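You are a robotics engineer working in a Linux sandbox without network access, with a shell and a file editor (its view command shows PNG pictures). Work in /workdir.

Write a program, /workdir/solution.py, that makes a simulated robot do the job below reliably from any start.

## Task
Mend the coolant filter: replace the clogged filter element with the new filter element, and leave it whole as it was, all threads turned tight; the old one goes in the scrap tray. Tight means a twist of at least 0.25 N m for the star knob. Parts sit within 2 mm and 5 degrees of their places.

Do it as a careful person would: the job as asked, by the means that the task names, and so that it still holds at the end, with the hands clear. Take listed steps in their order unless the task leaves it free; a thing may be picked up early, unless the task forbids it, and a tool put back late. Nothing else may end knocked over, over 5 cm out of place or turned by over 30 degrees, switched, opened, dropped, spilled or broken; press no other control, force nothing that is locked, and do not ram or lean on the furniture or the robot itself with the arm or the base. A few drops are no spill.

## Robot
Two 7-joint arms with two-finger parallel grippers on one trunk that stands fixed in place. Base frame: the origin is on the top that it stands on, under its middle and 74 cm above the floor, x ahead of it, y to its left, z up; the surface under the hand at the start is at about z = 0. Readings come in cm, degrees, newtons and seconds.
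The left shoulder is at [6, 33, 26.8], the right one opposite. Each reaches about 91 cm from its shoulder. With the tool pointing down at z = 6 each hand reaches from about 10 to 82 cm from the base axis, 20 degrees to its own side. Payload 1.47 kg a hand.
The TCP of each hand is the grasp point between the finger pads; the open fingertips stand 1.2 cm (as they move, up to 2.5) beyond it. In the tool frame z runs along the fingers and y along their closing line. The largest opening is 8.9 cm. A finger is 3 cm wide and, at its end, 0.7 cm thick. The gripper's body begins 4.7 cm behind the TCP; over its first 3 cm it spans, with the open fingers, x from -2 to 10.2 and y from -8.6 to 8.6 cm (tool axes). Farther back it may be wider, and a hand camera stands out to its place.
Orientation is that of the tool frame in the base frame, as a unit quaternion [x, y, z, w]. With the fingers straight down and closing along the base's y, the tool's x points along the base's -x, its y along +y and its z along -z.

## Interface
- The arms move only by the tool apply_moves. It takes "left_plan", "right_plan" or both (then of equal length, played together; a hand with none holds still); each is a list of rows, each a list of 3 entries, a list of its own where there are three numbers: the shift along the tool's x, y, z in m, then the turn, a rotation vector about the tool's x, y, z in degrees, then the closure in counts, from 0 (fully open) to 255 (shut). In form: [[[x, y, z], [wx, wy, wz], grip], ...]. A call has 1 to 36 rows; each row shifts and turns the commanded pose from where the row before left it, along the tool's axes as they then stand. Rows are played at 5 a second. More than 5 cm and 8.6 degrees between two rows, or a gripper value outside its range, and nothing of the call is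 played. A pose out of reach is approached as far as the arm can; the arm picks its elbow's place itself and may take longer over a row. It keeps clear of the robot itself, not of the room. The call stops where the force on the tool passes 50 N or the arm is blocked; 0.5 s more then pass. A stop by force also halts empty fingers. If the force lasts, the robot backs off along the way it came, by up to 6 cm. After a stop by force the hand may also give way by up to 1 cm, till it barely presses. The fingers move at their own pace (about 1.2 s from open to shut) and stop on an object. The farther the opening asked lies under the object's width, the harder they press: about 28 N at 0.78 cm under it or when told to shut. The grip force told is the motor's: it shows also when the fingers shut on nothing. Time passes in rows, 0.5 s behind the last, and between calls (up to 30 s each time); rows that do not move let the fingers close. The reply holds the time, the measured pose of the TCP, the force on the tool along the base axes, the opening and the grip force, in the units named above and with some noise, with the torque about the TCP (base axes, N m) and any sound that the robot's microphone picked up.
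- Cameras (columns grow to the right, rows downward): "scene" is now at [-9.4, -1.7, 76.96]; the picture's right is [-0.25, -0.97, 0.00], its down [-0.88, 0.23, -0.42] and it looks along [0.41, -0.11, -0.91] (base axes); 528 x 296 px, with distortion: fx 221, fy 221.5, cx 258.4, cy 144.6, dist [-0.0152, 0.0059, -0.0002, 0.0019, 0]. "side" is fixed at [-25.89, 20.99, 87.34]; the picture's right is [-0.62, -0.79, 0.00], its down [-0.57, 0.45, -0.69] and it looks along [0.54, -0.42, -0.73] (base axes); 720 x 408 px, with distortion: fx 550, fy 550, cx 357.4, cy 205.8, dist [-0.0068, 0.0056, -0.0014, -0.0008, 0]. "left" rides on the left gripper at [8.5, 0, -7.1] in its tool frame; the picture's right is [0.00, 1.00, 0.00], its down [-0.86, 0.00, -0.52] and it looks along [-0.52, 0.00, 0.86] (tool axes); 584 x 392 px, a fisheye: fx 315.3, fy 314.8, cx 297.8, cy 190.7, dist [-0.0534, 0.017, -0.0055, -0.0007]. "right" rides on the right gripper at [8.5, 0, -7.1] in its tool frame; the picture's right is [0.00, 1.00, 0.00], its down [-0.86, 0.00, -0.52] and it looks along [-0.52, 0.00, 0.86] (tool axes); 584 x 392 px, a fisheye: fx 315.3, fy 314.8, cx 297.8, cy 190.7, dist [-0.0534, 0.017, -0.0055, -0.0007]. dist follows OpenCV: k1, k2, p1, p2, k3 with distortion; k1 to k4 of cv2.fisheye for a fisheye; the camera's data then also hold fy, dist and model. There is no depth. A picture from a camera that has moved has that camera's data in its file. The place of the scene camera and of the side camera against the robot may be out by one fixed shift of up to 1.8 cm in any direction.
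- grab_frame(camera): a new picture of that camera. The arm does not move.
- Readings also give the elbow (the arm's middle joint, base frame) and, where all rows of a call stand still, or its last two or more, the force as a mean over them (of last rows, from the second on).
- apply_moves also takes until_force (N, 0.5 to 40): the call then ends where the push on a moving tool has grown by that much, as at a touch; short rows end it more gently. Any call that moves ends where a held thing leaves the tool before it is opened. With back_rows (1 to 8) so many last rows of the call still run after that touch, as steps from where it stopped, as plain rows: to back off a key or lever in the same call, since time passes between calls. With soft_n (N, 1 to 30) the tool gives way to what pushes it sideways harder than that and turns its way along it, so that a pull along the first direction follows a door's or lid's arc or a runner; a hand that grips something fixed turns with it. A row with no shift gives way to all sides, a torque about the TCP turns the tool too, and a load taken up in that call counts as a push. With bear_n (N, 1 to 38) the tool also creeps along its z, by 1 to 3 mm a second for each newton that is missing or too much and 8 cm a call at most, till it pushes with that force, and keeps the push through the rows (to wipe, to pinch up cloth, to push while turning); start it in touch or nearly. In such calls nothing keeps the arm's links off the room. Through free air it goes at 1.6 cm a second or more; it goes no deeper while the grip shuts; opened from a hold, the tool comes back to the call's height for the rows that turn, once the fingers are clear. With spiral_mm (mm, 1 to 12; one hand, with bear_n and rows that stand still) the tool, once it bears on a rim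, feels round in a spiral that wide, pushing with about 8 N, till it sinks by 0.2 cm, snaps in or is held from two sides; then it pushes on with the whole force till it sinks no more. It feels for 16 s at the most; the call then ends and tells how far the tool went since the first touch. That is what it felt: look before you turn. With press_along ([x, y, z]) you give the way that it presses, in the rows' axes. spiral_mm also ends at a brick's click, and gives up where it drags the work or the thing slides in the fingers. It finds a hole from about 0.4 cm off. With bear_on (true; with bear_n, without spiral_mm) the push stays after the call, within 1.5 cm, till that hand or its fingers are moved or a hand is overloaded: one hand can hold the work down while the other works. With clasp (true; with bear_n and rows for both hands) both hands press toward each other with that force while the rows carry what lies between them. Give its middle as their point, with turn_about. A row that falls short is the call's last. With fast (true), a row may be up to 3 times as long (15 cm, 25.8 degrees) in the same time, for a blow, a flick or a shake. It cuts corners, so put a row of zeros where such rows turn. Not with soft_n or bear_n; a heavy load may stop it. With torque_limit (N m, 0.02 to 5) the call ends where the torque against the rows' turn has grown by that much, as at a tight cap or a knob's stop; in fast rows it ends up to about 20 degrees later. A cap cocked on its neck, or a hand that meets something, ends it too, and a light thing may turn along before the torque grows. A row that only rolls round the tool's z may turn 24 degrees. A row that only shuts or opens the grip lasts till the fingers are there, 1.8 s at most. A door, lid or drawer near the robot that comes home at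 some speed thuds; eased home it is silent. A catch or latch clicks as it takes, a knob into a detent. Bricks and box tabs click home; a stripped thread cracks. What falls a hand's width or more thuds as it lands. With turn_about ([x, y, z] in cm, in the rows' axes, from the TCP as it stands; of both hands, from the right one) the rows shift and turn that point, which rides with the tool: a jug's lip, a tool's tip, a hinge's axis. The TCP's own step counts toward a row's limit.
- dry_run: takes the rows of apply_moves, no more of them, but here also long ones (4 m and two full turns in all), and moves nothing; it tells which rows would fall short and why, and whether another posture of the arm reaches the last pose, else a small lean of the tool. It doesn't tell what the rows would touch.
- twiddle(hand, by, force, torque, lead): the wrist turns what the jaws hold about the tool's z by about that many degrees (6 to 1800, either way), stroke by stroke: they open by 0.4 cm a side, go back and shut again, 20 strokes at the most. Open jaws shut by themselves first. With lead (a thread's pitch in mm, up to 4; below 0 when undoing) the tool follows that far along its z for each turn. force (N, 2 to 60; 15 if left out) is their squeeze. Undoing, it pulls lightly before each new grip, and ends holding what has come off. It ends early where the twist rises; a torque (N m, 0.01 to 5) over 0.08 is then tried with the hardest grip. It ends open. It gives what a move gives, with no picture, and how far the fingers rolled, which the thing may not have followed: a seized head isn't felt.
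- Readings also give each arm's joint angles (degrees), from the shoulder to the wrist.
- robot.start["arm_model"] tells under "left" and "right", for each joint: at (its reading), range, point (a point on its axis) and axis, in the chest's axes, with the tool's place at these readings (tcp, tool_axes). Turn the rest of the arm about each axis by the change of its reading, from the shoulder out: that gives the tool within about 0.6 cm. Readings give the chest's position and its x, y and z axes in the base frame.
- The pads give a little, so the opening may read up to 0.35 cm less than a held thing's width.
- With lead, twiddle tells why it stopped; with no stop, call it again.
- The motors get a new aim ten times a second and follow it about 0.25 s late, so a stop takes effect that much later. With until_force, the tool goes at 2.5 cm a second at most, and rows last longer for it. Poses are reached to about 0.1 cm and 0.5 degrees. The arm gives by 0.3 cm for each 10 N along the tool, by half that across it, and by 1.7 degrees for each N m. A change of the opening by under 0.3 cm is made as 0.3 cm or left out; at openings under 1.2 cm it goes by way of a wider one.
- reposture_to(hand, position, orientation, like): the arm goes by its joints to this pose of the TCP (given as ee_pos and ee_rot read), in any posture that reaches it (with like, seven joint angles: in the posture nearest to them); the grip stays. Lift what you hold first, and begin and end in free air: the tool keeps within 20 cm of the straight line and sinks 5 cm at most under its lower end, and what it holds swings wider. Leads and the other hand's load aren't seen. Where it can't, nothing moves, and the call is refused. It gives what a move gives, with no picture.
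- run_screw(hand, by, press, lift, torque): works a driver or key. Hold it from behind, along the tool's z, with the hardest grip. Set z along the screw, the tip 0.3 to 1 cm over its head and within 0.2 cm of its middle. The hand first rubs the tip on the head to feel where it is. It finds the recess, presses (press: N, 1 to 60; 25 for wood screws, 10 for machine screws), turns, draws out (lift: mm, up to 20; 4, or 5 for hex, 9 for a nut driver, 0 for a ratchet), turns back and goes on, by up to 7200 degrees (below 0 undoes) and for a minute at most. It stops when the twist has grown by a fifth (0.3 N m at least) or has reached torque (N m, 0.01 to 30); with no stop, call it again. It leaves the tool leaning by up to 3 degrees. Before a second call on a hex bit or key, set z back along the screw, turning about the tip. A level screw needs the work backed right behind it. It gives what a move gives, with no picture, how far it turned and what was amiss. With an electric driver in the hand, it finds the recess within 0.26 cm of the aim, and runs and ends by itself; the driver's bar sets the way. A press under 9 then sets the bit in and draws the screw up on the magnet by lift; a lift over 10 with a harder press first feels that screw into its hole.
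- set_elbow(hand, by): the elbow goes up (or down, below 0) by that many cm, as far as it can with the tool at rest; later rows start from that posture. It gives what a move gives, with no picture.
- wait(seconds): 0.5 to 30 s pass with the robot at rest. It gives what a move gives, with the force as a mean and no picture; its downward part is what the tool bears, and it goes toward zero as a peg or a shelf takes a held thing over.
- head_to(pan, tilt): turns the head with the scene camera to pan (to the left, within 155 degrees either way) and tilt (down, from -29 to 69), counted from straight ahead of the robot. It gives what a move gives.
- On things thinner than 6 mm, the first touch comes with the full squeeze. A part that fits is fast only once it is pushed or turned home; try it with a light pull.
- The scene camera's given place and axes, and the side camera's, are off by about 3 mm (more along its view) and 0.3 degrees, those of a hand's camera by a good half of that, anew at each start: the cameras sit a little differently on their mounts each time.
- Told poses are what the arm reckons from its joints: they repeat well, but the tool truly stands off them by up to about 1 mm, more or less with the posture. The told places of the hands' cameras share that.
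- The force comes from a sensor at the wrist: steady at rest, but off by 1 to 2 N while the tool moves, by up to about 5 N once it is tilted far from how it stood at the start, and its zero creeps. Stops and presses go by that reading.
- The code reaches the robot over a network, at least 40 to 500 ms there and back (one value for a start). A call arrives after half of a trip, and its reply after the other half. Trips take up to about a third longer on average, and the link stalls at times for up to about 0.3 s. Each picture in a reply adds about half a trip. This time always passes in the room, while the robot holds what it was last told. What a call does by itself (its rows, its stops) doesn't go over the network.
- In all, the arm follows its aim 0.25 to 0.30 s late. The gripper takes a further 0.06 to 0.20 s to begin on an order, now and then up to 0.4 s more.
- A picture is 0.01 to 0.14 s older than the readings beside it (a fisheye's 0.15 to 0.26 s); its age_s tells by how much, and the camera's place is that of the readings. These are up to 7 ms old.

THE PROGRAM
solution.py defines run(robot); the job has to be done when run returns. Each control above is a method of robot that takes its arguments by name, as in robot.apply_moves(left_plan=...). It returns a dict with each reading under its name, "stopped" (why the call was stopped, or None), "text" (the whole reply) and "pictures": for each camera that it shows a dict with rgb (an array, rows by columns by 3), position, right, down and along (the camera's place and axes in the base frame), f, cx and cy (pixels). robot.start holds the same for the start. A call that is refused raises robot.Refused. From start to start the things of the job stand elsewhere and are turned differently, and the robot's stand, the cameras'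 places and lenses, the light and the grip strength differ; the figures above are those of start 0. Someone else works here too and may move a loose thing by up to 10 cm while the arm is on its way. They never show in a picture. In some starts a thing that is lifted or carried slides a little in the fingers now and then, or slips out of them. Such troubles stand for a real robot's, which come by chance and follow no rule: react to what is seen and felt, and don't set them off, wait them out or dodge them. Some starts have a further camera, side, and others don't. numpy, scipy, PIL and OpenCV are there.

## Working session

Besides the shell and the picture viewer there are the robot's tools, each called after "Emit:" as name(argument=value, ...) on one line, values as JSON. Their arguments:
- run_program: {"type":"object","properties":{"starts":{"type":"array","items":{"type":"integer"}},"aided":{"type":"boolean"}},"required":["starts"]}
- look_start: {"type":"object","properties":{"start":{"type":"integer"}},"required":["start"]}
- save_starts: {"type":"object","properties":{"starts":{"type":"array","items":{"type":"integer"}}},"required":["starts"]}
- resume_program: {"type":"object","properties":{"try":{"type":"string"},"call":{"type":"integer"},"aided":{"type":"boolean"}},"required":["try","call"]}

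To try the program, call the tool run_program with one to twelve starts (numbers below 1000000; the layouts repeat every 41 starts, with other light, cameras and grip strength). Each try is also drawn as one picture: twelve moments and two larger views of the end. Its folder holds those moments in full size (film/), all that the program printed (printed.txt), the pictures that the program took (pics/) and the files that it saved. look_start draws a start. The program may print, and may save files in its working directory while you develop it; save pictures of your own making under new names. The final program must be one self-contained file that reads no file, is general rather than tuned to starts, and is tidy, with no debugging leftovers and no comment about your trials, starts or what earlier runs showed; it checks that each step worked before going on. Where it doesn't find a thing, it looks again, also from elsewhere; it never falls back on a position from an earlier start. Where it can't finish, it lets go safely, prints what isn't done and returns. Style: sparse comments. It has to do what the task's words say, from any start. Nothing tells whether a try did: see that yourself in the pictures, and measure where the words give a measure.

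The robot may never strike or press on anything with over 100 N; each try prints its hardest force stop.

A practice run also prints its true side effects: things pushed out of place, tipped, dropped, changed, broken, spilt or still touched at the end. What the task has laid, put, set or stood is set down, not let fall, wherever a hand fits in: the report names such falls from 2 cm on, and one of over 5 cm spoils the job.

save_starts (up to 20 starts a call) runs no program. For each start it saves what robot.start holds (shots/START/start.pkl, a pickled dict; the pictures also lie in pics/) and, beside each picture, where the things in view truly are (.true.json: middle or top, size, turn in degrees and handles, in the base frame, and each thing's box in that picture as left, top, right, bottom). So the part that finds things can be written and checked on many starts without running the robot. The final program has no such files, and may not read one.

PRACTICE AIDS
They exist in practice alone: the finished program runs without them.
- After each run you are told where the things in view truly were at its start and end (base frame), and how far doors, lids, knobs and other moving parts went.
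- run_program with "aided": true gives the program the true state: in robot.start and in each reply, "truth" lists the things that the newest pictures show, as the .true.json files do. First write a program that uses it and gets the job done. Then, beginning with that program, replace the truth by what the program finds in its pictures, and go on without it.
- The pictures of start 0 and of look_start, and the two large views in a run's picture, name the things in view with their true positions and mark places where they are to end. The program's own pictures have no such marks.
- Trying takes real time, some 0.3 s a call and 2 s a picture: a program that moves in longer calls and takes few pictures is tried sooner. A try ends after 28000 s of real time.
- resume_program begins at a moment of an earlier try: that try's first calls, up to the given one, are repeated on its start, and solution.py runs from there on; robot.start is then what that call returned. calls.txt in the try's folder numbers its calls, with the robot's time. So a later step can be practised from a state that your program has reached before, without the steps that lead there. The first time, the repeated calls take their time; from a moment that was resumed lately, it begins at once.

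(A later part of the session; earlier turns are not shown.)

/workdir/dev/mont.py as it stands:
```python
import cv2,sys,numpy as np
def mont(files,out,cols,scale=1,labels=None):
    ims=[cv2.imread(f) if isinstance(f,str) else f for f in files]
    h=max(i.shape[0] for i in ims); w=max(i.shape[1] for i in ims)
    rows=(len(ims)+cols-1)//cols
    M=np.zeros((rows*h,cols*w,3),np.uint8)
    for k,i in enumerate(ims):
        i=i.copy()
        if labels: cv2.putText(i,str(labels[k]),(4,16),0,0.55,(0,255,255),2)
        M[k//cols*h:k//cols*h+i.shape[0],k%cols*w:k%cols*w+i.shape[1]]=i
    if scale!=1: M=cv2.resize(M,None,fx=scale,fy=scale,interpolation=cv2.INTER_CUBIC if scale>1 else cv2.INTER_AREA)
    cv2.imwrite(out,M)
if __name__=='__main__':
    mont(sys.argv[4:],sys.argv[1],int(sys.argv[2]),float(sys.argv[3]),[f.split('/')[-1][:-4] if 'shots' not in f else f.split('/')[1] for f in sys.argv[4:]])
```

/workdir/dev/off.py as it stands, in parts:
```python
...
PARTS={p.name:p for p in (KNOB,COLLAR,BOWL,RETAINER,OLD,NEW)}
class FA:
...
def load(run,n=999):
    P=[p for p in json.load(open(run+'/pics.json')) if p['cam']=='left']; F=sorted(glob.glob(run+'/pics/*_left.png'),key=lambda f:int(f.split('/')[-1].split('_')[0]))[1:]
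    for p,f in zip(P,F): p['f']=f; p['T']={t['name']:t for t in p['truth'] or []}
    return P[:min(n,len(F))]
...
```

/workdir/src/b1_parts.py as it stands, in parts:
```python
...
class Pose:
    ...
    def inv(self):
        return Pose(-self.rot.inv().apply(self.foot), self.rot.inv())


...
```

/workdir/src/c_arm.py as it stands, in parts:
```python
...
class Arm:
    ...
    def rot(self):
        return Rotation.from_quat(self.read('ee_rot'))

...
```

View /workdir/runs/014_start5/film.png

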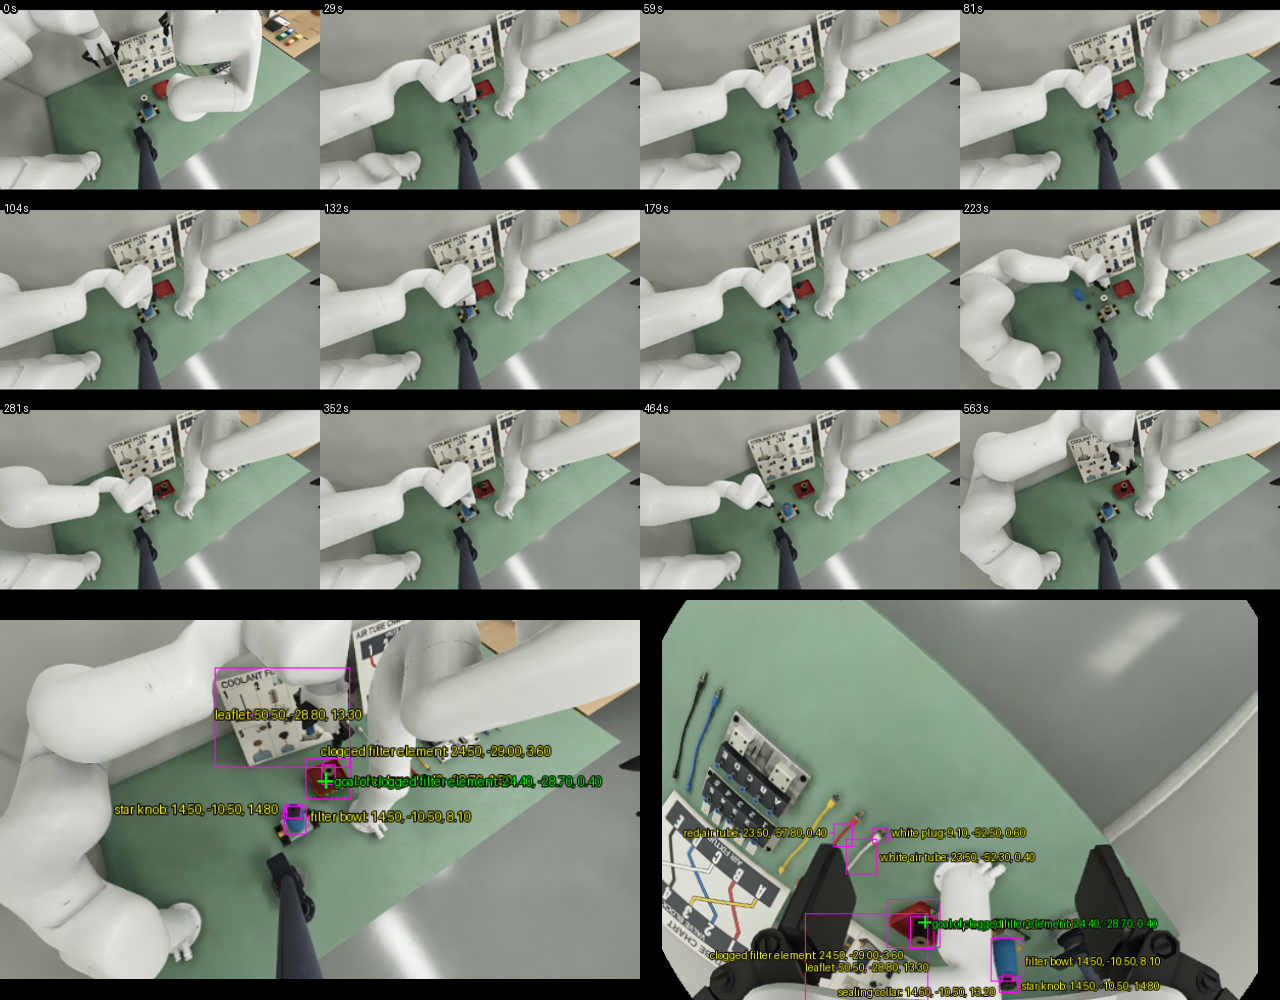

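```bash
cd /workdir; cat > dev/mv.py <<'E'
import json,sys,numpy as np
for run in sys.argv[1:]:
    P=json.load(open(f'runs/{run}/pics.json')); last={}
    for p in P:
        for t in p['truth'] or []:
            n=t['name']
            if n in('leaflet','scrap tray','tube chart'):
                if n in last and np.linalg.norm(np.subtract(t['centre'],last[n][1]))>.25: print(run,n,'between',last[n][0],p['n'],last[n][1],t['centre'])
                last[n]=(p['n'],t['centre'])
E
python3 dev/mv.py 014_start0 014_start5 014_start2 014_start14; sed -n '/^161 /,/^182 /p' runs/014_start0/log.txt | cut -c1-260; echo; sed -n '/^232 /,/^256 /p' runs/014_start2/log.txt | cut -c1-330
```

```text
014_start0 leaflet between 374 382 [45.1, 15.7, 13.3] [47.5, 16.5, 13.3]
014_start5 leaflet between 278 282 [48.3, -28.5, 13.3] [48.7, -28.5, 13.3]
014_start5 leaflet between 282 289 [48.7, -28.5, 13.3] [50.5, -28.8, 13.3]
014_start2 leaflet between 278 281 [60.9, 46.7, 13.3] [64.4, 45.0, 13.3]
014_start2 leaflet between 290 293 [64.4, 45.0, 13.3] [64.8, 44.9, 13.3]
014_start2 leaflet between 293 296 [64.8, 44.9, 13.3] [71.8, 47.6, 14.1]
014_start2 leaflet between 296 299 [71.8, 47.6, 14.1] [70.3, 47.7, 13.3]
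014_start2 leaflet between 329 334 [70.3, 47.7, 13.3] [70.4, 48.2, 13.3]
014_start2 leaflet between 375 380 [70.3, 48.4, 13.3] [70.4, 48.9, 13.3]
014_start2 leaflet between 421 426 [70.4, 49.1, 13.3] [70.4, 49.6, 13.3]
161 look<confirm<lower_onto<scrap PIC
#   confirm clogged filter element True [ 31.26 -12.17   3.61] err [0.06 0.03 0.01] tilt 0/0
# STEP 6 fit the new filter element  real 605
162 can_follow<choose<grasp<take dry left hand would fall short: row 5, 6, 7 (row 5: the arm would meet the other arm; short by 2.9 cm and 14.0 degrees; no clear posture reaches the last pose from here; it d
164 travel<grasp<take<one apply l  t 298.4 [14.41, -20.36, 9.75] F [-1.69, -0.83, -1.69] Tz 0.15 w 6.75 0.1 J [36, 20, 44, 129, 93, 12, -128] 
165 look<confirm<grasp<take PIC
#   confirm new filter element True [ 12.49 -24.27   3.21] err [ 0.09 -0.07  0.01] tilt 0/0
166 grasp<take<one apply l  t 300.6 [14.42, -20.05, 9.86] F [-1.83, -0.89, -1.32] Tz 0.12 w 6.75 0.1 J [36, 20, 44, 130, 92, 13, -128] 
167 feel<grasp<take<one apply l {'until_force': 5.5} t 303.2 [13.37, -22.09, 7.49] F [-2.1, -0.5, -0.3] Tz 0.19 w 6.75 0.0 J [40, 27, 43, 124, 99, 8, -135] stopped in row 9 (left hand): the force on the tool changed by as much as was asked; the commanded pose 
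168 release<let_be<grasp<take apply l  t 305.0 [14.96, -18.58, 11.45] F [-1.96, -0.45, -1.14] Tz 0.14 w 6.75 0.1 J [33, 14, 45, 134, 90, 17, -124] 
169 grip<seek<one apply l  t 306.6 [14.96, -18.59, 11.45] F [-1.77, -0.61, -1.29] Tz 0.14 w 8.85 0.1 J [33, 14, 45, 134, 90, 17, -124] 
170 can_follow<survey<seek<one dry left hand would fall short: row 3 (row 3: the arm would meet the other arm; short by 2.7 cm and 27.0 degrees; no clear posture reaches the last pose from here)
171 can_follow<survey<seek<one dry left hand would fall short: row 2 (row 2: the arm would meet the other arm; short by 5.0 cm and 26.0 degrees; no clear posture reaches the last pose from here)
172 can_follow<survey<seek<one dry left hand would fall short: row 4, 5, 6 (row 4: the arm would meet the other arm; short by 1.7 cm and 26.0 degrees; no clear posture reaches the last pose from here; it d
174 survey<seek<one apply l  t 311.8 [14.27, -0.69, 32.02] F [-0.35, 0.57, 0.15] Tz -0.01 w 8.85 0.2 J [34, -32, 33, 126, 17, 82, -137] 
175 look<look_past_load<survey<seek PIC
177 survey<seek<one apply l  t 317.1 [14.31, -0.71, 32.01] F [-0.29, 0.24, 0.07] Tz -0.01 w 8.85 0.0 J [5, -47, 48, 124, 33, 91, -33] 
178 look<look_past_load<survey<seek PIC
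180 survey<seek<one apply l  t 322.2 [14.13, -0.78, 32.03] F [-0.6, 0.12, -0.12] Tz -0.01 w 8.85 0.1 J [-20, -71, 49, 121, 50, 111, 68] 
181 look<look_past_load<survey<seek PIC
183 travel<inspect<seek<one apply l  t 330.5 [17.22, 7.96, 19.92] F [-0.12, 0.38, -0.07] Tz 0.0 w 8.85 0.0 J [-15, -85, 54, 149, 56, 104, 69] 
184 look<inspect<seek<one PIC
186 travel<inspect<seek<one apply l  t 335.1 [19.56, -1.68, 20.07] F [-0.5, 0.19, 0.15] Tz -0.02 w 8.85 0.1 J [-16, -61, 66, 134, 53, 85, -6] 
187 look<inspect<seek<one PIC
189 travel<inspect<seek<one apply l  t 341.3 [18.69, 1.91, 20.07] F [-0.51, 0.06, 0.34] Tz -0.01 w 8.85 0.1 J [14, -37, 47, 144, 30, 66, -139] 
190 look<inspect<seek<one PIC
#   inspect new filter element [13.6   1.98  3.2 ] -> None truth ([12.4, -24.2, 3.2], 0)
192 travel<inspect<seek<one apply l  t 353.0 [15.51, 5.25, 20.07] F [-0.2, 0.0, -0.1] Tz -0.01 w 8.85 0.0 J [-15, -88, 55, 145, 59, 107, 68] 
193 travel<inspect<seek<one apply l  t 354.1 [15.51, 5.25, 20.07] F [-0.22, 0.09, -0.16] Tz -0.01 w 8.85 0.1 J [-15, -88, 55, 145, 59, 107, 68] 
194 look<inspect<seek<one PIC
196 travel<inspect<seek<one apply l  t 358.7 [17.0, -4.53, 20.01] F [-0.18, -0.11, 0.36] Tz -0.03 w 8.85 0.1 J [-18, -66, 68, 130, 58, 91, -9] 
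197 look<inspect<seek<one PIC
199 travel<inspect<seek<one apply l  t 364.9 [16.37, -0.92, 19.93] F [-0.07, -0.16, 0.33] Tz -0.01 w 8.85 0.0 J [7, -41, 57, 140, 36, 69, -143] 
200 look<inspect<seek<one PIC
#   inspect new filter element [11.38 -0.44  3.2 ] -> None truth ([12.4, -24.2, 3.2], 0)
202 travel<inspect<seek<one apply l  t 372.7 [13.59, -7.46, 20.07] F [-0.3, 0.04, 0.2] Tz -0.01 w 8.85 0.1 J [-9, -50, 72, 128, 48, 78, -76] 
203 look<inspect<seek<one PIC
205 travel<inspect<seek<one apply l  t 379.9 [19.9, 5.13, 20.06] F [-0.38, -0.01, 0.08] Tz -0.01 w 8.85 0.0 J [-24, -85, 57, 143, 60, 104, 71] 
206 look<inspect<seek<one PIC
208 travel<inspect<seek<one apply l  t 384.3 [23.07, -4.37, 19.94] F [-0.16, 0.07, 0.27] Tz -0.01 w 8.85 0.1 J [-27, -60, 71, 127, 55, 86, -6] 
209 look<inspect<seek<one PIC
#   inspect new filter element [16.79 -1.17  3.2 ] -> None truth ([12.4, -24.2, 3.2], 0)
210 can_follow<choose<inspect<seek dry left hand would fall short: row 3 (row 3: the arm would meet the robot's body; short by 1.2 cm and 4.0 degrees; another posture of the arm reaches the last pose)
212 travel<inspect<seek<one apply l  t 392.5 [-0.12, -10.14, 20.02] F [-0.5, -0.27, 0.16] Tz -0.01 w 8.85 0.1 J [1, -60, 74, 122, 56, 86, -30] 
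213 look<inspect<seek<one PIC
215 travel<inspect<seek<one apply l  t 397.9 [10.1, 4.33, 20.04] F [-0.37, 0.02, 0.43] Tz -0.01 w 8.85 0.0 J [-5, -90, 55, 146, 60, 108, 58] 
216 look<inspect<seek<one PIC
217 can_follow<choose<inspect<seek dry left hand would fall short: row 3, 4, 5, 6, 7 (row 3: the arm would meet the robot's body; short by 2.2 cm and 32.0 degrees; another posture of the arm reaches the last p
218 can_follow<choose<inspect<seek dry left hand would fall short: row 2, 3, 4, 5, 6 (row 2: the arm would meet the robot's body; short by 0.5 cm and 6.0 degrees; no clear posture reaches the last pose from he
219 can_follow<choose<inspect<seek dry left hand would fall short: row 3, 4, 5 (row 3: the arm would meet the robot's body; short by 4.1 cm and 33.0 degrees; another posture of the arm reaches the last pose)
220 can_follow<choose<inspect<seek dry left hand would fall short: row 3, 4, 5, 6 (row 3: the arm would meet the robot's body; short by 1.4 cm and 15.0 degrees; no clear posture reaches the last pose from here
221 can_follow<choose<inspect<seek dry left hand would fall short: row 3, 4, 5, 6, 7 (row 3: the arm would meet the robot's body; short by 1.2 cm and 17.0 degrees; no clear posture reaches the last pose from h
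#   inspect new filter element [-0.65 -3.04  2.2 ] -> None truth ([12.4, -24.2, 3.2], 0)
223 survey<seek<one apply l  t 403.8 [31.81, 3.43, 31.94] F [0.19, -0.19, 0.3] Tz -0.02 w 8.85 0.0 J [-48, -62, 57, 114, 49, 105, 75] 
224 look<look_past_load<survey<seek PIC
226 survey<seek<one apply l  t 408.8 [31.67, 3.56, 31.86] F [-0.18, -0.41, 0.07] Tz -0.01 w 8.85 0.1 J [-26, -38, 55, 118, 30, 87, -28] 
227 look<look_past_load<survey<seek PIC
229 survey<seek<one apply l  t 414.1 [31.65, 3.56, 32.04] F [-0.02, -0.06, 0.06] Tz -0.02 w 8.85 0.0 J [2, -23, 38, 119, 14, 80, -133] 
230 look<look_past_load<survey<seek PIC
232 travel<inspect<seek<one apply l  t 424.3 [10.29, 1.27, 19.96] F [-0.12, -0.02, 0.24] Tz -0.02 w 8.85 0.0 J [-3, -79, 59, 142, 58, 100, 40] 
233 look<inspect<seek<one PIC
234 can_follow<choose<inspect<seek dry left hand would fall short: row 2, 3, 4, 5, 6 (row 2: the arm would meet the robot's body; short by 0.9 cm and 11.0 degrees; another posture of the arm reaches the last p
236 travel<inspect<seek<one apply l  t 429.9 [5.8, -12.74, 19.99] F [-0.04, -0.13, 0.12] Tz -0.02 w 8.85 0.0 J [35, -1, 55, 122, 1, 58, 10] 
237 look<inspect<seek<one PIC
238 can_follow<choose<inspect<seek dry left hand would fall short: row 2, 3, 4 (row 2: the arm would meet the robot's body; short by 5.7 cm and 32.0 degrees; another posture of the arm reaches the last pose)
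239 can_follow<choose<inspect<seek dry left hand would fall short: row 2, 3 (row 2: the arm would meet the robot's body; short by 6.1 cm and 32.0 degrees; no clear posture reaches the last pose from here; it d
240 can_follow<choose<inspect<seek dry left hand would fall short: row 2 (row 2: the arm would meet the robot's body; short by 7.4 cm and 38.0 degrees; no clear posture reaches the last pose from here; it does
#   inspect new filter element [3.42 0.   2.2 ] -> None truth ([12.4, -24.2, 3.2], 0)
242 travel<inspect<seek<one apply l  t 437.5 [16.85, -19.17, 20.05] F [-0.3, -0.31, 0.05] Tz -0.01 w 8.85 0.1 J [45, 16, 37, 105, -11, 63, 137] 
243 look<inspect<seek<one PIC
244 can_follow<choose<inspect<seek dry left hand would fall short: row 2, 3 (row 2: the arm would meet the other arm; short by 1.8 cm and 10.0 degrees; no clear posture reaches the last pose from here; it does
245 can_follow<choose<inspect<seek dry left hand would fall short: row 3, 4, 5, 6, 7, 8 (row 3: the arm would meet the other arm; short by 1.8 cm and 32.0 degrees; another posture of the arm reaches the last p
246 can_follow<choose<inspect<seek dry left hand would fall short: row 3, 4, 5, 6, 7, 8 (row 3: the arm would meet the other arm; short by 1.0 cm and 26.0 degrees; no clear posture reaches the last pose from h
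247 can_follow<choose<inspect<seek dry left hand would fall short: row 2 (row 2: the arm would meet the other arm; short by 5.0 cm and 45.0 degrees; no clear posture reaches the last pose from here; it does wi
248 can_follow<choose<inspect<seek dry left hand would fall short: row 2, 3, 4, 5, 6, 7 (row 2: the arm would meet the other arm; short by 0.7 cm and 9.0 degrees; no clear posture reaches the last pose from he
249 can_follow<choose<inspect<seek dry left hand would fall short: row 1, 2, 3 (row 1: the arm would meet the other arm; short by 0.6 cm and 4.0 degrees; no clear posture reaches the last pose from here)
250 can_follow<choose<inspect<seek dry left hand would fall short: row 5 (row 5: the arm would meet the other arm; short by 0.3 cm and 31.0 degrees; no clear posture reaches the last pose from here; it does wi
251 can_follow<choose<inspect<seek dry left hand would fall short: row 4 (row 4: the arm would meet the other arm; short by 0.2 cm and 8.0 degrees; no clear posture reaches the last pose from here; it does wit
252 can_follow<choose<inspect<seek dry left hand would fall short: row 5, 6 (row 5: the arm would meet the other arm; short by 0.4 cm and 25.0 degrees; no clear posture reaches the last pose from here; it does
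253 can_follow<choose<inspect<seek dry left hand would fall short: row 2, 3 (row 2: the arm would meet the other arm; short by 0.7 cm and 13.0 degrees; another posture of the arm reaches the last pose)
254 can_follow<choose<inspect<seek dry left hand would fall short: row 5, 6, 7 (row 5: the arm would meet the other arm; short by 0.7 cm and 27.0 degrees; no clear posture reaches the last pose from here; it d
255 can_follow<choose<inspect<seek dry left hand would fall short: row 2, 3 (row 2: the arm would meet the other arm; short by 1.8 cm and 10.0 degrees; no clear posture reaches the last pose from here; it does
256 can_follow<choose<inspect<seek dry left hand would fall short: row 3, 4, 5, 6, 7, 8 (row 3: the arm would meet the other arm; short by 1.8 cm and 32.0 degrees; another posture of the arm reaches the last p
257 can_follow<choose<inspect<seek dry left hand would fall short: row 3, 4, 5, 6, 7, 8 (row 3: the arm would meet the other arm; short by 1.0 cm and 26.0 degrees; no clear posture reaches the last pose from h
258 can_follow<choose<inspect<seek dry left hand would fall short: row 2 (row 2: the arm would meet the other arm; short by 5.0 cm and 45.0 degrees; no clear posture reaches the last pose from here; it does wi
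259 can_follow<choose<inspect<seek dry left hand would fall short: row 2, 3, 4, 5, 6, 7 (row 2: the arm would meet the other arm; short by 0.7 cm and 9.0 degrees; no clear posture reaches the last pose from he
260 can_follow<choose<inspect<seek dry left hand would fall short: row 1, 2, 3 (row 1: the arm would meet the other arm; short by 0.6 cm and 4.0 degrees; no clear posture reaches the last pose from here)
261 can_follow<choose<inspect<seek dry left hand would fall short: row 5 (row 5: the arm would meet the other arm; short by 0.3 cm and 31.0 degrees; no clear posture reaches the last pose from here; it does wi
262 can_follow<choose<inspect<seek dry left hand would fall short: row 4 (row 4: the arm would meet the other arm; short by 0.2 cm and 8.0 degrees; no clear posture reaches the last pose from here; it does wit
263 can_follow<choose<inspect<seek dry left hand would fall short: row 5, 6 (row 5: the arm would meet the other arm; short by 0.4 cm and 25.0 degrees; no clear posture reaches the last pose from here; it does
264 can_follow<choose<inspect<seek dry left hand would fall short: row 2, 3 (row 2: the arm would meet the other arm; short by 0.7 cm and 13.0 degrees; another posture of the arm reaches the last pose)
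265 can_follow<choose<inspect<seek dry left hand would fall short: row 5, 6, 7 (row 5: the arm would meet the other arm; short by 0.7 cm and 27.0 degrees; no clear posture reaches the last pose from here; it d
#   inspect new filter element [ 12.48 -24.59   3.2 ] -> None truth ([12.4, -24.2, 3.2], 0)
267 travel<inspect<seek<one apply l  t 447.8 [34.01, -7.78, 20.07] F [-0.02, 0.02, 0.25] Tz -0.01 w 8.85 0.0 J [30, 7, 26, 114, -4, 60, 132] 
268 look<inspect<seek<one PIC
270 travel<inspect<seek<one apply l  t 452.4 [38.73, -16.51, 19.9] F [0.0, -0.23, 0.31] Tz -0.02 w 8.85 0.0 J [28, 30, 37, 87, -19, 69, 52] 
271 look<inspect<seek<one PIC
273 travel<inspect<seek<one apply l  t 458.5 [25.18, -16.19, 20.04] F [-0.06, -0.09, 0.13] Tz -0.01 w 8.85 0.1 J [8, 31, 72, 105, -31, 68, -76] 
274 look<inspect<seek<one PIC
#   inspect new filter element [ 32.02 -14.56   2.2 ] -> None truth ([12.4, -24.2, 3.2], 0)
275 can_follow<choose<inspect<seek dry left hand would fall short: row 1, 2 (row 1: the arm would meet the other arm; short by 2.8 cm and 5.0 degrees; another posture of the arm reaches the last pose)
276 can_follow<choose<inspect<seek dry left hand would fall short: row 1, 2 (row 1: the arm would meet the other arm; short by 4.3 cm and 4.0 degrees; another posture of the arm reaches the last pose)
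278 travel<inspect<seek<one apply l  t 468.3 [13.24, -21.7, 20.04] F [-0.01, 0.01, 0.18] Tz -0.01 w 8.85 0.1 J [52, 20, 35, 100, -13, 64, 134] 
279 look<inspect<seek<one PIC
280 can_follow<choose<inspect<seek dry left hand would fall short: row 1, 2, 3, 4, 5, 6, 7, 8 (row 1: the arm would meet the other arm; short by 2.1 cm and 31.0 degrees; another posture of the arm reaches the 
281 can_follow<choose<inspect<seek dry left hand would fall short: row 1, 2, 3, 4, 5, 6, 7 (row 1: the arm would meet the other arm; short by 3.0 cm and 33.0 degrees; another posture of the arm reaches the las
< truncated lines 117-290 >
...rt by 3.8 cm and 36.0 degrees; no clear posture reaches the last pose from here
481 can_follow<choose<inspect<seek dry left hand would fall short: row 1, 2, 3, 4, 5, 6, 7, 8 (row 1: the arm would meet the other arm; short by 2.3 cm and 33.0 degrees; another posture of the arm reaches the 
482 can_follow<choose<inspect<seek dry left hand would fall short: row 1, 2, 3, 4, 5, 6, 7 (row 1: the arm would meet the other arm; short by 3.1 cm and 35.0 degrees; another posture of the arm reaches the las
483 can_follow<choose<inspect<seek dry left hand would fall short: row 1, 2, 3, 4, 5, 6 (row 1: the arm would meet the other arm; short by 4.0 cm and 35.0 degrees; another posture of the arm reaches the last p
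484 can_follow<choose<inspect<seek dry left hand would fall short: row 1, 2, 3, 4, 5 (row 1: the arm would meet the other arm; short by 5.0 cm and 36.0 degrees; no clear posture reaches the last pose from here
485 can_follow<choose<inspect<seek dry left hand would fall short: row 1, 2, 3, 4 (row 1: the arm would meet the other arm; short by 6.1 cm and 37.0 degrees; no clear posture reaches the last pose from here)
486 can_follow<choose<inspect<seek dry left hand would fall short: row 1, 2, 3, 4, 5, 6, 7, 8 (row 1: the arm would meet the other arm; short by 1.8 cm and 33.0 degrees; no clear posture reaches the last pose 
487 can_follow<choose<inspect<seek dry left hand would fall short: row 1, 2, 3 (row 1: the arm would meet the other arm; short by 7.4 cm and 40.0 degrees; no clear posture reaches the last pose from here)
488 can_follow<choose<inspect<seek dry left hand would fall short: row 1, 2, 3, 4, 5, 6, 7 (row 1: the arm would meet the other arm; short by 2.4 cm and 35.0 degrees; no clear posture reaches the last pose fro
489 can_follow<choose<inspect<seek dry left hand would fall short: row 1, 2 (row 1: the arm would meet the other arm; short by 9.2 cm and 44.0 degrees; no clear posture reaches the last pose from here)
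490 can_follow<choose<inspect<seek dry left hand would fall short: row 1, 2, 3, 4, 5, 6 (row 1: the arm would meet the other arm; short by 3.1 cm and 35.0 degrees; no clear posture reaches the last pose from h
491 can_follow<choose<inspect<seek dry left hand would fall short: row 1, 2, 3, 4, 5 (row 1: the arm would meet the other arm; short by 3.8 cm and 36.0 degrees; no clear posture reaches the last pose from here
#   inspect new filter element [  3.79 -30.82   2.2 ] -> None truth ([12.4, -24.2, 3.2], 0)
492 can_follow<survey<seek<one dry left hand would fall short: row 1 (row 1: the arm would meet the robot's body; short by 3.0 cm and 3.0 degrees; no clear posture reaches the last pose from here)
493 can_follow<survey<seek<one dry left hand would fall short: row 1, 2, 3, 4 (row 1: the arm would meet the other arm; short by 1.0 cm and 5.0 degrees; another posture of the arm reaches the last pose)
494 can_follow<survey<seek<one dry left hand would fall short: row 2, 3, 4, 5, 6, 7, 8 (row 2: the arm would meet the other arm; short by 3.4 cm and 32.0 degrees; no clear posture reaches the last pose fro
496 survey<seek<one apply l  t 717.5 [18.45, -18.19, 31.99] F [-0.1, -0.02, 0.48] Tz -0.01 w 8.85 0.0 J [-42, -34, 95, 88, 33, 89, 97] stops so far: 1, the hardest at 50 N
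497 look<look_past_load<survey<seek PIC
499 survey<seek<one apply l  t 722.6 [18.45, -18.21, 31.96] F [0.09, -0.57, 0.17] Tz -0.02 w 8.85 0.0 J [-51, -18, 118, 90, 16, 82, -11] stops so far: 1, the hardest at 50 N
500 look<look_past_load<survey<seek PIC
501 can_follow<survey<seek<one dry left hand would fall short: row 2, 3, 4 (row 2: the arm would meet the other arm; short by 0.0 cm and 23.0 degrees; another posture of the arm reaches the last pose)
503 travel<inspect<seek<one apply l  t 729.9 [16.88, -18.76, 19.97] F [0.4, -0.61, 0.0] Tz -0.01 w 8.85 0.1 J [-39, -39, 100, 104, 40, 73, 102] stops so far: 1, the hardest at 50 N
504 look<inspect<seek<one PIC
505 can_follow<choose<inspect<seek dry left hand would fall short: row 2, 3 (row 2: the arm would meet the other arm; short by 1.2 cm and 8.0 degrees; no clear posture reaches the last pose from here; it does 
506 can_follow<choose<inspect<seek dry left hand would fall short: row 3, 4, 5, 6, 7, 8 (row 3: the arm would meet the other arm; short by 0.8 cm and 23.0 degrees; no clear posture reaches the last pose from h
507 can_follow<choose<inspect<seek dry left hand would fall short: row 3, 4, 5, 6, 7, 8 (row 3: the arm would meet the other arm; short by 1.6 cm and 29.0 degrees; another posture of the arm reaches the last p
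508 can_follow<choose<inspect<seek dry left hand would fall short: row 2, 3, 4, 5, 6, 7 (row 2: the arm would meet the other arm; short by 0.6 cm and 9.0 degrees; no clear posture reaches the last pose from he
509 can_follow<choose<inspect<seek dry left hand would fall short: row 2 (row 2: the arm would meet the other arm; short by 4.8 cm and 43.0 degrees; no clear posture reaches the last pose from here; it does wi
510 can_follow<choose<inspect<seek dry left hand would fall short: row 1, 2, 3 (row 1: the arm would meet the other arm; short by 0.4 cm and 3.0 degrees; no clear posture reaches the last pose from here)
511 can_follow<choose<inspect<seek dry left hand would fall short: row 5 (row 5: the arm would meet the other arm; short by 0.2 cm and 18.0 degrees; no clear posture reaches the last pose from here; it does wi
513 travel<inspect<seek<one apply l  t 738.2 [13.35, -19.22, 19.99] F [0.15, -0.62, -0.11] Tz -0.01 w 8.85 0.0 J [-50, -20, 126, 106, 18, 63, -26] stops so far: 1, the hardest at 50 N
514 look<inspect<seek<one PIC
515 can_follow<choose<inspect<seek dry left hand would fall short: row 1, 2, 3 (row 1: the arm would meet the other arm; short by 2.1 cm and 41.0 degrees; no clear posture reaches the last pose from here; it d
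516 can_follow<choose<inspect<seek dry left hand would fall short: row 1, 2, 3 (row 1: the arm would meet the other arm; short by 3.9 cm and 41.0 degrees; another posture of the arm reaches the last pose)
517 can_follow<choose<inspect<seek dry left hand would fall short: row 1, 2 (row 1: the arm would meet the other arm; short by 6.9 cm and 47.0 degrees; no clear posture reaches the last pose from here; it does
518 can_follow<choose<inspect<seek dry left hand would fall short: row 1, 2, 3 (row 1: the arm would meet the other arm; short by 2.3 cm and 31.0 degrees; no clear posture reaches the last pose from here; it d
#   inspect new filter element [ 12.51 -24.22   3.2 ] -> [ 12.46 -24.29   3.2 ] err [ 0.06 -0.09  0.  ] tilt 0/0
# seek new filter element [ 12.46 -24.29   3.2 ] err [ 0.06 -0.09  0.  ] tilt 0/0
519 can_follow<choose<grasp<take dry left hand would fall short: row 2, 3, 4, 5, 6 (row 2: the arm would meet the other arm; short by 1.5 cm and 39.0 degrees; no clear posture reaches the last pose from here
521 grip<grasp<take<one apply l  t 743.3 [13.35, -19.22, 19.98] F [0.21, -0.6, -0.04] Tz -0.02 w 6.75 0.1 J [-50, -20, 126, 106, 18, 63, -26] stops so far: 1, the hardest at 50 N
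522 travel<grasp<take<one apply l  t 746.5 [14.28, -20.12, 9.85] F [-1.54, -1.49, -1.15] Tz 0.1 w 6.75 0.2 J [-60, -20, 135, 131, 102, 37, -123] stops so far: 1, the hardest at 50 N
523 look<confirm<grasp<take PIC
#   confirm new filter element True [ 12.48 -24.24   3.21] err [ 0.08 -0.04  0.01] tilt 0/0
524 grasp<take<one apply l  t 748.5 [14.3, -20.04, 9.72] F [-1.6, -1.57, -1.02] Tz 0.08 w 6.75 0.1 J [-60, -20, 135, 131, 102, 37, -123] stops so far: 1, the hardest at 50 N
525 feel<grasp<take<one apply l {'until_force': 5.5} t 751.2 [13.46, -22.33, 7.5] F [-1.0, -1.8, 0.0] Tz 0.02 w 6.75 0.0 J [-62, -26, 138, 127, 107, 38, -124] stops so far: 1, the hardest at 50 N / stopped in row 9 (left hand): the force on the tool changed by
526 release<let_be<grasp<take apply l  t 753.0 [14.88, -18.62, 11.3] F [-1.66, -1.21, -1.13] Tz 0.08 w 6.75 0.0 J [-59, -14, 133, 134, 99, 35, -122] stops so far: 1, the hardest at 50 N
527 grip<seek<one apply l  t 754.6 [14.88, -18.63, 11.3] F [-1.59, -1.63, -1.35] Tz 0.09 w 8.85 0.1 J [-59, -14, 133, 134, 99, 35, -122] stops so far: 1, the hardest at 50 N
528 can_follow<survey<seek<one dry left hand would fall short: row 3 (row 3: the arm would meet the other arm; short by 2.8 cm and 28.0 degrees; no clear posture reaches the last pose from here)
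529 can_follow<survey<seek<one dry left hand would fall short: row 2 (row 2: the arm would meet the other arm; short by 5.0 cm and 27.0 degrees; no clear posture reaches the last pose from here)
530 can_follow<survey<seek<one dry left hand would fall short: row 4, 5, 6 (row 4: the arm would meet the other arm; short by 1.7 cm and 26.0 degrees; no clear posture reaches the last pose from here; it d
532 survey<seek<one apply l  t 760.0 [14.22, -0.8, 32.03] F [0.4, 0.09, -0.07] Tz -0.02 w 8.85 0.0 J [-64, 31, 149, 126, -15, 82, -105] stops so far: 1, the hardest at 50 N
533 look<look_past_load<survey<seek PIC
535 survey<seek<one apply l  t 765.2 [14.12, -0.71, 32.06] F [0.2, -0.47, -0.1] Tz -0.03 w 8.85 0.1 J [-73, 29, 156, 126, -12, 81, 12] stops so far: 1, the hardest at 50 N
536 look<look_past_load<survey<seek PIC
538 survey<seek<one apply l  t 770.9 [14.16, -0.73, 32.07] F [0.2, -0.41, 0.23] Tz -0.02 w 8.85 0.1 J [-72, 29, 156, 126, -12, 81, 131] stops so far: 1, the hardest at 50 N
539 look<look_past_load<survey<seek PIC
541 travel<inspect<seek<one apply l  t 777.6 [17.23, 7.83, 19.92] F [0.4, -0.57, -0.25] Tz -0.02 w 8.85 0.0 J [-84, 43, 153, 154, -19, 67, 142] stops so far: 1, the hardest at 50 N
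542 look<inspect<seek<one PIC
544 travel<inspect<seek<one apply l  t 782.1 [19.58, -1.78, 20.08] F [0.15, -0.78, -0.03] Tz -0.01 w 8.85 0.1 J [-54, 28, 128, 138, -25, 63, 58] stops so far: 1, the hardest at 50 N
545 look<inspect<seek<one PIC
547 travel<inspect<seek<one apply l  t 788.3 [18.63, 1.73, 20.06] F [0.33, -0.71, -0.18] Tz -0.02 w 8.85 0.0 J [-34, 62, 119, 140, -50, 85, -69] stops so far: 1, the hardest at 50 N
548 look<inspect<seek<one PIC
#   inspect new filter element [13.6   1.85  3.2 ] -> None truth ([12.4, -24.2, 3.2], 0)
550 travel<inspect<seek<one apply l  t 799.8 [15.35, 5.22, 20.04] F [0.4, -0.5, -0.1] Tz -0.01 w 8.85 0.0 J [-81, 38, 155, 152, -17, 64, 140] stops so far: 1, the hardest at 50 N
551 travel<inspect<seek<one apply l  t 800.9 [15.35, 5.21, 20.05] F [0.37, -0.57, -0.15] Tz -0.01 w 8.85 0.0 J [-81, 38, 155, 152, -17, 64, 140] stops so far: 1, the hardest at 50 N
552 look<inspect<seek<one PIC
554 travel<inspect<seek<one apply l  t 805.4 [16.96, -4.56, 20.07] F [0.33, -0.99, 0.01] Tz -0.01 w 8.85 0.0 J [-52, 21, 130, 135, -18, 60, 53] stops so far: 1, the hardest at 50 N
555 look<inspect<seek<one PIC
557 travel<inspect<seek<one apply l  t 811.5 [16.25, -1.01, 20.07] F [0.46, -0.55, -0.02] Tz -0.02 w 8.85 0.0 J [-31, 51, 118, 138, -45, 78, -74] stops so far: 1, the hardest at 50 N
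558 look<inspect<seek<one PIC
#   inspect new filter element [11.27 -0.44  3.2 ] -> None truth ([12.4, -24.2, 3.2], 0)
560 travel<inspect<seek<one apply l  t 819.2 [13.36, -7.44, 20.03] F [0.52, -0.88, -0.18] Tz -0.03 w 8.85 0.1 J [-27, 27, 113, 131, -27, 63, -16] stops so far: 1, the hardest at 50 N
561 look<inspect<seek<one PIC
563 travel<inspect<seek<one apply l  t 826.4 [19.88, 4.92, 20.09] F [0.23, -0.63, 0.07] Tz -0.01 w 8.85 0.1 J [-84, 34, 151, 148, -18, 63, 142] stops so far: 1, the hardest at 50 N
564 look<inspect<seek<one PIC
566 travel<inspect<seek<one apply l  t 831.0 [22.88, -4.54, 19.95] F [0.45, -0.9, 0.03] Tz -0.01 w 8.85 0.1 J [-55, 16, 124, 131, -16, 60, 50] stops so far: 1, the hardest at 50 N
567 look<inspect<seek<one PIC
#   inspect new filter element [16.66 -1.28  3.2 ] -> None truth ([12.4, -24.2, 3.2], 0)
# END real 1804 {'apply_moves': 936, 'reposture_to': 10, 'dry_run': 483, 'grab_frame': 278} cpu 99

232 look<check_load<fit<one PIC
#   load filter bowl w 5.72 [29.64 49.46 20.05] err [0.14 0.06 0.05] tilt 0/0 SLID 
233 trim<fit<one apply l  t 426.0 [29.46, 49.49, 23.13] F [-0.08, 0.05, -1.44] Tz 0.0 w 5.72 27.4 J [-39, -37, 4, 149, 2, 68, -3] 
234 trim<fit<one apply l  t 427.4 [29.46, 49.29, 23.05] F [-0.02, -0.05, -1.24] Tz 0.0 w 5.72 27.4 J [-39, -38, 4, 149, 3, 68, -2] 
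235 trim<fit<one apply l  t 428.8 [29.53, 49.37, 23.01] F [-0.04, 0.01, -1.25] Tz 0.0 w 5.72 27.6 J [-39, -37, 4, 149, 2, 68, -2] 
236 feel<fit<one apply l {'until_force': 6} t 434.9 [29.52, 49.46, 11.72] F [0.8, 1.9, -0.8] Tz 0.0 w 5.72 27.7 J [-38, -27, 4, 162, 2, 45, -2] stopped in row 25 (left hand): the force on the tool changed by as much as was asked; the commanded pose now lies on the row's line, as far along as the tool got
237 grip<release<fit<one apply l  t 436.5 [29.41, 49.4, 11.72] F [0.35, 0.57, -0.09] Tz -0.01 w 8.88 0.1 J [-38, -27, 4, 162, 2, 45, -2] 
238 release<fit<one apply l  t 438.4 [29.45, 49.37, 18.38] F [-0.33, -0.19, 0.67] Tz 0.0 w 8.88 0.2 J [-38, -35, 3, 155, 2, 59, -2] 
239 look<confirm<fit<one PIC
#   confirm filter bowl True [29.57 49.44  8.36] err [0.07 0.04 0.26] tilt 0/0
241 travel<grasp<take<one apply l  t 440.7 [29.6, 49.49, 18.36] F [0.0, 0.22, 0.3] Tz 0.0 w 8.88 0.0 J [-38, -34, 3, 155, 2, 59, -2] 
242 look<confirm<grasp<take PIC
#   confirm filter bowl True [29.57 49.44  8.35] err [0.07 0.04 0.25] tilt 0/0
243 grasp<take<one apply l  t 442.7 [29.55, 49.45, 18.4] F [-0.03, 0.1, 0.28] Tz -0.01 w 8.88 0.1 J [-38, -34, 3, 155, 2, 59, -2] 
244 feel<grasp<take<one apply l {'until_force': 5.5} t 446.4 [29.55, 49.4, 11.81] F [0.0, 0.2, 0.3] Tz 0.0 w 8.88 0.1 J [-38, -27, 4, 162, 2, 45, -1] 
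245 trim<grasp<take<one apply l  t 447.8 [29.59, 49.42, 11.75] F [0.06, 0.21, 0.32] Tz 0.0 w 8.88 0.1 J [-38, -27, 3, 162, 2, 45, -1] 
246 grip<grasp<take<one apply l  t 450.1 [29.59, 49.45, 11.78] F [-0.03, 0.47, 0.51] Tz 0.0 w 5.72 27.4 J [-38, -27, 3, 162, 2, 45, -1] 
247 look<note_load<grasp<take PIC
#   took filter bowl w 5.72 [29.56 49.45  8.36] err [0.06 0.05 0.26] tilt 0/0 seen-taken [ 0.04  0.05 -0.05] -0.5
248 lift<take<one apply l  t 452.5 [29.57, 49.45, 18.5] F [-0.3, 0.2, 0.1] Tz -0.01 w 2.27 1.4 J [-38, -35, 3, 155, 2, 59, -1] stopped in row 5 (left hand): the held thing left the tool; the commanded pose is now the measured one
249 lift<recover<one apply l  t 454.5 [29.61, 49.47, 23.51] F [-0.17, 0.04, 0.4] Tz -0.01 w 0.0 20.9 J [-37, -37, 2, 148, 1, 69, -1] 
251 travel<lower_onto<set_down<recover apply l  t 457.8 [42.96, 50.0, 15.07] F [0.1, 0.18, -0.07] Tz -0.01 w 0.0 20.7 J [-32, -6, 7, 137, 1, 49, -1] 
252 recover<one wait l {'seconds': 2} t 460.6 [42.95, 50.0, 15.07] F [-0.25, 0.04, 0.34] Tz 0.0 w 0.0 21.4 J [-32, -6, 7, 137, 1, 49, -1] 
253 grip<seek<one apply l  t 462.8 [42.95, 50.0, 15.06] F [-0.25, 0.04, 0.34] Tz 0.0 w 8.88 0.1 J [-32, -6, 7, 137, 1, 49, -1] 
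255 survey<seek<one apply l  t 467.8 [43.0, 49.93, 25.97] F [-0.01, 0.23, 0.31] Tz 0.0 w 8.88 0.0 J [-23, -13, -2, 126, 0, 67, -119] 
256 look<look_past_load<survey<seek PIC
```

```bash
cd /workdir; cat > dev/sl.py <<'E'
from off import *
for run in sys.argv[1:]:
    P=json.load(open(f'runs/{run}/pics.json')); ref=None; last={}
    for p in P:
        T={t['name']:t for t in p['truth'] or []}; a=FA(p['state'],None)
        if p['label'].startswith('look<note_load'):
            n=min((n for n in T if n in PARTS),key=lambda n:abs(a.width-PARTS[n].width)+.3*np.linalg.norm(a.pos-T[n]['centre']),default=None)
            if n: ref=(n,a.rot.inv().apply(T[n]['centre']-a.pos),T[n]['tilt'],a.width); last.pop(n,None)
        elif p['load'] and ref and p['load']==ref[0] and ref[0] in T:
            d=a.rot.inv().apply(T[ref[0]]['centre']-a.pos)-ref[1]; last.pop(ref[0],None)
            if np.linalg.norm(d)>.17 or abs(T[ref[0]]['tilt']-ref[2])>1: print(run,p['n'],'SLIDE',ref[0],d,T[ref[0]]['tilt'],ref[2],ref[3],a.width)
        for n,t in T.items():
            if n in PARTS and n!=p['load'] and not p['label'].startswith('look<note_load'):
                if n in last and np.linalg.norm(np.subtract(t['centre'],last[n][1]))>.5: print(run,'MOVED',n,last[n],p['n'],t['centre'],t['tilt'])
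                last[n]=(p['n'],t['centre'])
E
python3 dev/sl.py 014_start0 014_start2 014_start5 014_start14; grep -B1 "set_e" runs/014_start5/log.txt | cut -c1-200 | head -14; grep "screw_on" runs/014_start5/log.txt | cut -c1-210 | sed -n '1,5p;$p' ;  grep "screw_on" runs/014_start5/log.txt | cut -c1-250 | tail -8
```

```text
014_start5 MOVED sealing collar (255, [33.1, -8.0, 0.4]) 259 [41.2, -4.0, 0.4] 0
108 travel<grasp<take<one apply l  t 178.1 [14.47, -10.36, 18.38] F [-0.14, 0.02, 0.31] Tz 0.0 w 8.87 0.0 J [48, -3, 31, 127, 2, 55, -1] 
109 raise_elbow<grasp<take<one set_e l {'by': 20} t 179.0 [14.49, -10.37, 18.38] F [0.5, 0.1, 0.3] Tz 0.01 w 8.87 0.0 J [48, -3, 31, 127, 2, 55, -1] left hand out of reach, approached as far as the ar
--
129 travel<grasp<take<one apply l  t 206.1 [14.49, -10.48, 19.06] F [0.06, -0.25, 0.32] Tz 0.01 w 4.4 0.0 J [46, -3, 33, 126, 2, 56, -1] 
130 raise_elbow<grasp<take<one set_e l {'by': 20} t 206.9 [14.51, -10.46, 19.06] F [0.4, -0.2, 0.5] Tz 0.01 w 4.4 0.0 J [46, -3, 33, 126, 2, 56, -1] left hand out of reach, approached as far as the ar
--
150 travel<grasp<take<one apply l  t 231.7 [14.53, -10.54, 18.41] F [-0.22, 0.09, 0.45] Tz -0.01 w 6.85 0.1 J [44, -2, 34, 127, 2, 55, -1] 
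151 raise_elbow<grasp<take<one set_e l {'by': 20} t 232.5 [14.54, -10.55, 18.4] F [0.4, 0.0, 0.2] Tz 0.0 w 6.85 0.1 J [44, -2, 34, 127, 2, 55, -1] left hand out of reach, approached as far as the arm 
--
178 travel<fit<one apply l  t 270.7 [14.49, -10.44, 22.19] F [-0.03, -0.03, 0.09] Tz -0.01 w 4.25 26.9 J [42, -6, 36, 123, 4, 62, -3] 
179 raise_elbow<fit<one set_e l {'by': 20} t 271.5 [14.5, -10.45, 22.18] F [0.3, 0.2, 0.4] Tz -0.01 w 4.25 27.4 J [42, -6, 36, 123, 4, 62, -3] left hand out of reach, approached as far as the arm can:
--
200 travel<fit<one apply l  t 301.3 [14.48, -10.51, 19.07] F [-0.05, 0.02, 0.38] Tz 0.0 w 2.17 27.8 J [41, -3, 38, 126, 2, 56, -2] 
201 raise_elbow<fit<one set_e l {'by': 20} t 302.2 [14.5, -10.53, 19.07] F [0.3, -0.3, 0.3] Tz 0.0 w 2.17 27.8 J [41, -3, 38, 126, 2, 56, -2] left hand out of reach, approached as far as the arm can: 
318 screw_on<fit<one apply l {'bear_n': 5} t 477.4 [14.48, -10.5, 17.32] F [-1.14, -0.03, 4.63] Tz -0.01 w 3.88 28.2 J [39, -2, 40, 128, 1, 53, -156] 
319 screw_on<fit<one apply l  t 478.6 [14.48, -10.5, 17.32] F [-0.85, -2.09, 2.19] Tz 0.01 w 3.88 27.5 J [39, -2, 40, 128, 1, 53, -156] 
320 is_loose<screw_on<fit<one apply l  t 480.0 [14.48, -10.5, 17.32] F [-0.28, -4.65, -2.18] Tz 0.0 w 3.88 28.1 J [39, -2, 40, 128, 1, 53, -156] 
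321 is_loose<screw_on<fit<one apply l  t 480.7 [14.48, -10.5, 17.32] F [-1.0, -2.4, 2.1] Tz 0.0 w 3.88 27.3 J [39, -2, 40, 128, 1, 53, -156] 
322 new_grip<screw_on<fit<one apply l  t 485.1 [14.54, -10.41, 17.16] F [0.5, -0.1, 0.1] Tz 0.0 w 5.36 0.0 J [34, -2, 44, 128, 2, 53, 153] 
348 screw_on<fit<one apply l {'torque_limit': 0.4} t 554.1 [14.48, -10.54, 16.37] F [0.7, -0.2, 0.9] Tz -0.19 w 3.88 28.0 J [39, -1, 40, 129, 0, 52, 9] stopped in row 9 (left hand): the torque grew by the amoun
341 grip<new_grip<screw_on<fit apply l  t 537.8 [14.49, -10.41, 16.52] F [0.36, 0.22, 0.84] Tz 0.0 w 3.88 28.0 J [38, -1, 41, 129, 1, 52, 154] 
342 screw_on<fit<one apply l {'torque_limit': 0.2} t 540.6 [14.37, -10.48, 16.41] F [-1.7, 1.6, 1.4] Tz -0.03 w 3.88 27.0 J [40, -1, 39, 129, 1, 52, -104] 
343 new_grip<screw_on<fit<one apply l  t 544.3 [14.49, -10.47, 16.4] F [0.4, 0.0, 0.2] Tz 0.0 w 5.42 0.1 J [38, 0, 41, 128, 0, 52, 154] 
344 grip<new_grip<screw_on<fit apply l  t 545.7 [14.48, -10.45, 16.41] F [0.56, 0.13, 0.63] Tz 0.0 w 3.88 27.9 J [38, -1, 41, 128, 0, 52, 154] 
345 screw_on<fit<one apply l {'torque_limit': 0.2} t 547.2 [14.52, -10.51, 16.38] F [0.8, -0.1, 0.4] Tz -0.16 w 3.88 27.8 J [39, 0, 40, 129, 0, 52, 74] stopped in row 5 (left hand): the torque grew by the amount asked; the commanded pose is now the m
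346 new_grip<screw_on<fit<one apply l  t 549.4 [14.53, -10.52, 16.37] F [0.8, 0.0, 0.4] Tz 0.0 w 5.42 0.0 J [39, 0, 40, 128, 0, 52, 22] 
347 grip<new_grip<screw_on<fit apply l  t 550.7 [14.49, -10.53, 16.38] F [-0.12, -0.27, 0.64] Tz -0.02 w 3.88 27.7 J [39, 0, 40, 128, 0, 52, 23] 
348 screw_on<fit<one apply l {'torque_limit': 0.4} t 554.1 [14.48, -10.54, 16.37] F [0.7, -0.2, 0.9] Tz -0.19 w 3.88 28.0 J [39, -1, 40, 129, 0, 52, 9] stopped in row 9 (left hand): the torque grew by the amount asked; the commanded pose is now the m
```

```bash
cd /workdir; ls runs/014_start14/ runs/014_start14/film | head -40; grep -h "spiral" runs/014_*/log.txt | cut -c1-330
```

```text
runs/014_start14/:
calls.txt
ck1.pkl
ck10.pkl
ck11.pkl
ck2.pkl
ck3.pkl
ck4.pkl
ck5.pkl
ck6.pkl
ck7.pkl
ck8.pkl
ck9.pkl
film
film.png
log.txt
pics
pics.json
printed.txt
solution.py

runs/014_start14/film:
00_0s.png
01_27s.png
02_60s.png
03_90s.png
04_114s.png
05_146s.png
06_186s.png
07_233s.png
08_289s.png
09_382s.png
10_475s.png
11_563s.png
211 fit<one apply l {'bear_n': 8, 'spiral_mm': 4} t 343.6 [14.11, -0.73, 13.5] F [-0.54, -1.11, 5.54] Tz 0.02 w 2.04 27.7 J [52, -17, 25, 150, 10, 47, -8] the left tool went since the first touch: [-0.09, -0.01, -0.02] / stopped in row 10 (left hand): it sank and bears again, or is held from two sides; the commanded pose is now 
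214 fit<one apply l {'bear_n': 8, 'spiral_mm': 4} t 397.5 [29.43, 49.51, 13.51] F [-0.19, 3.16, 4.62] Tz 0.0 w 2.04 27.7 J [-40, -30, 5, 161, 4, 48, -4] the left tool went since the first touch: [-0.09, 0.12, 0.0] / stopped in row 10 (left hand): it sank and bears again, or is held from two sides; the commanded pose is now the m
207 fit<one apply l {'bear_n': 8, 'spiral_mm': 4} t 315.4 [14.45, -10.54, 13.47] F [-0.42, -1.23, 8.25] Tz -0.01 w 2.11 27.7 J [41, 3, 38, 130, -3, 48, 3] the left tool went since the first touch: [-0.05, -0.12, 0.0] / stopped in row 10 (left hand): it sank and bears again, or is held from two sides; the commanded pose is now th
```

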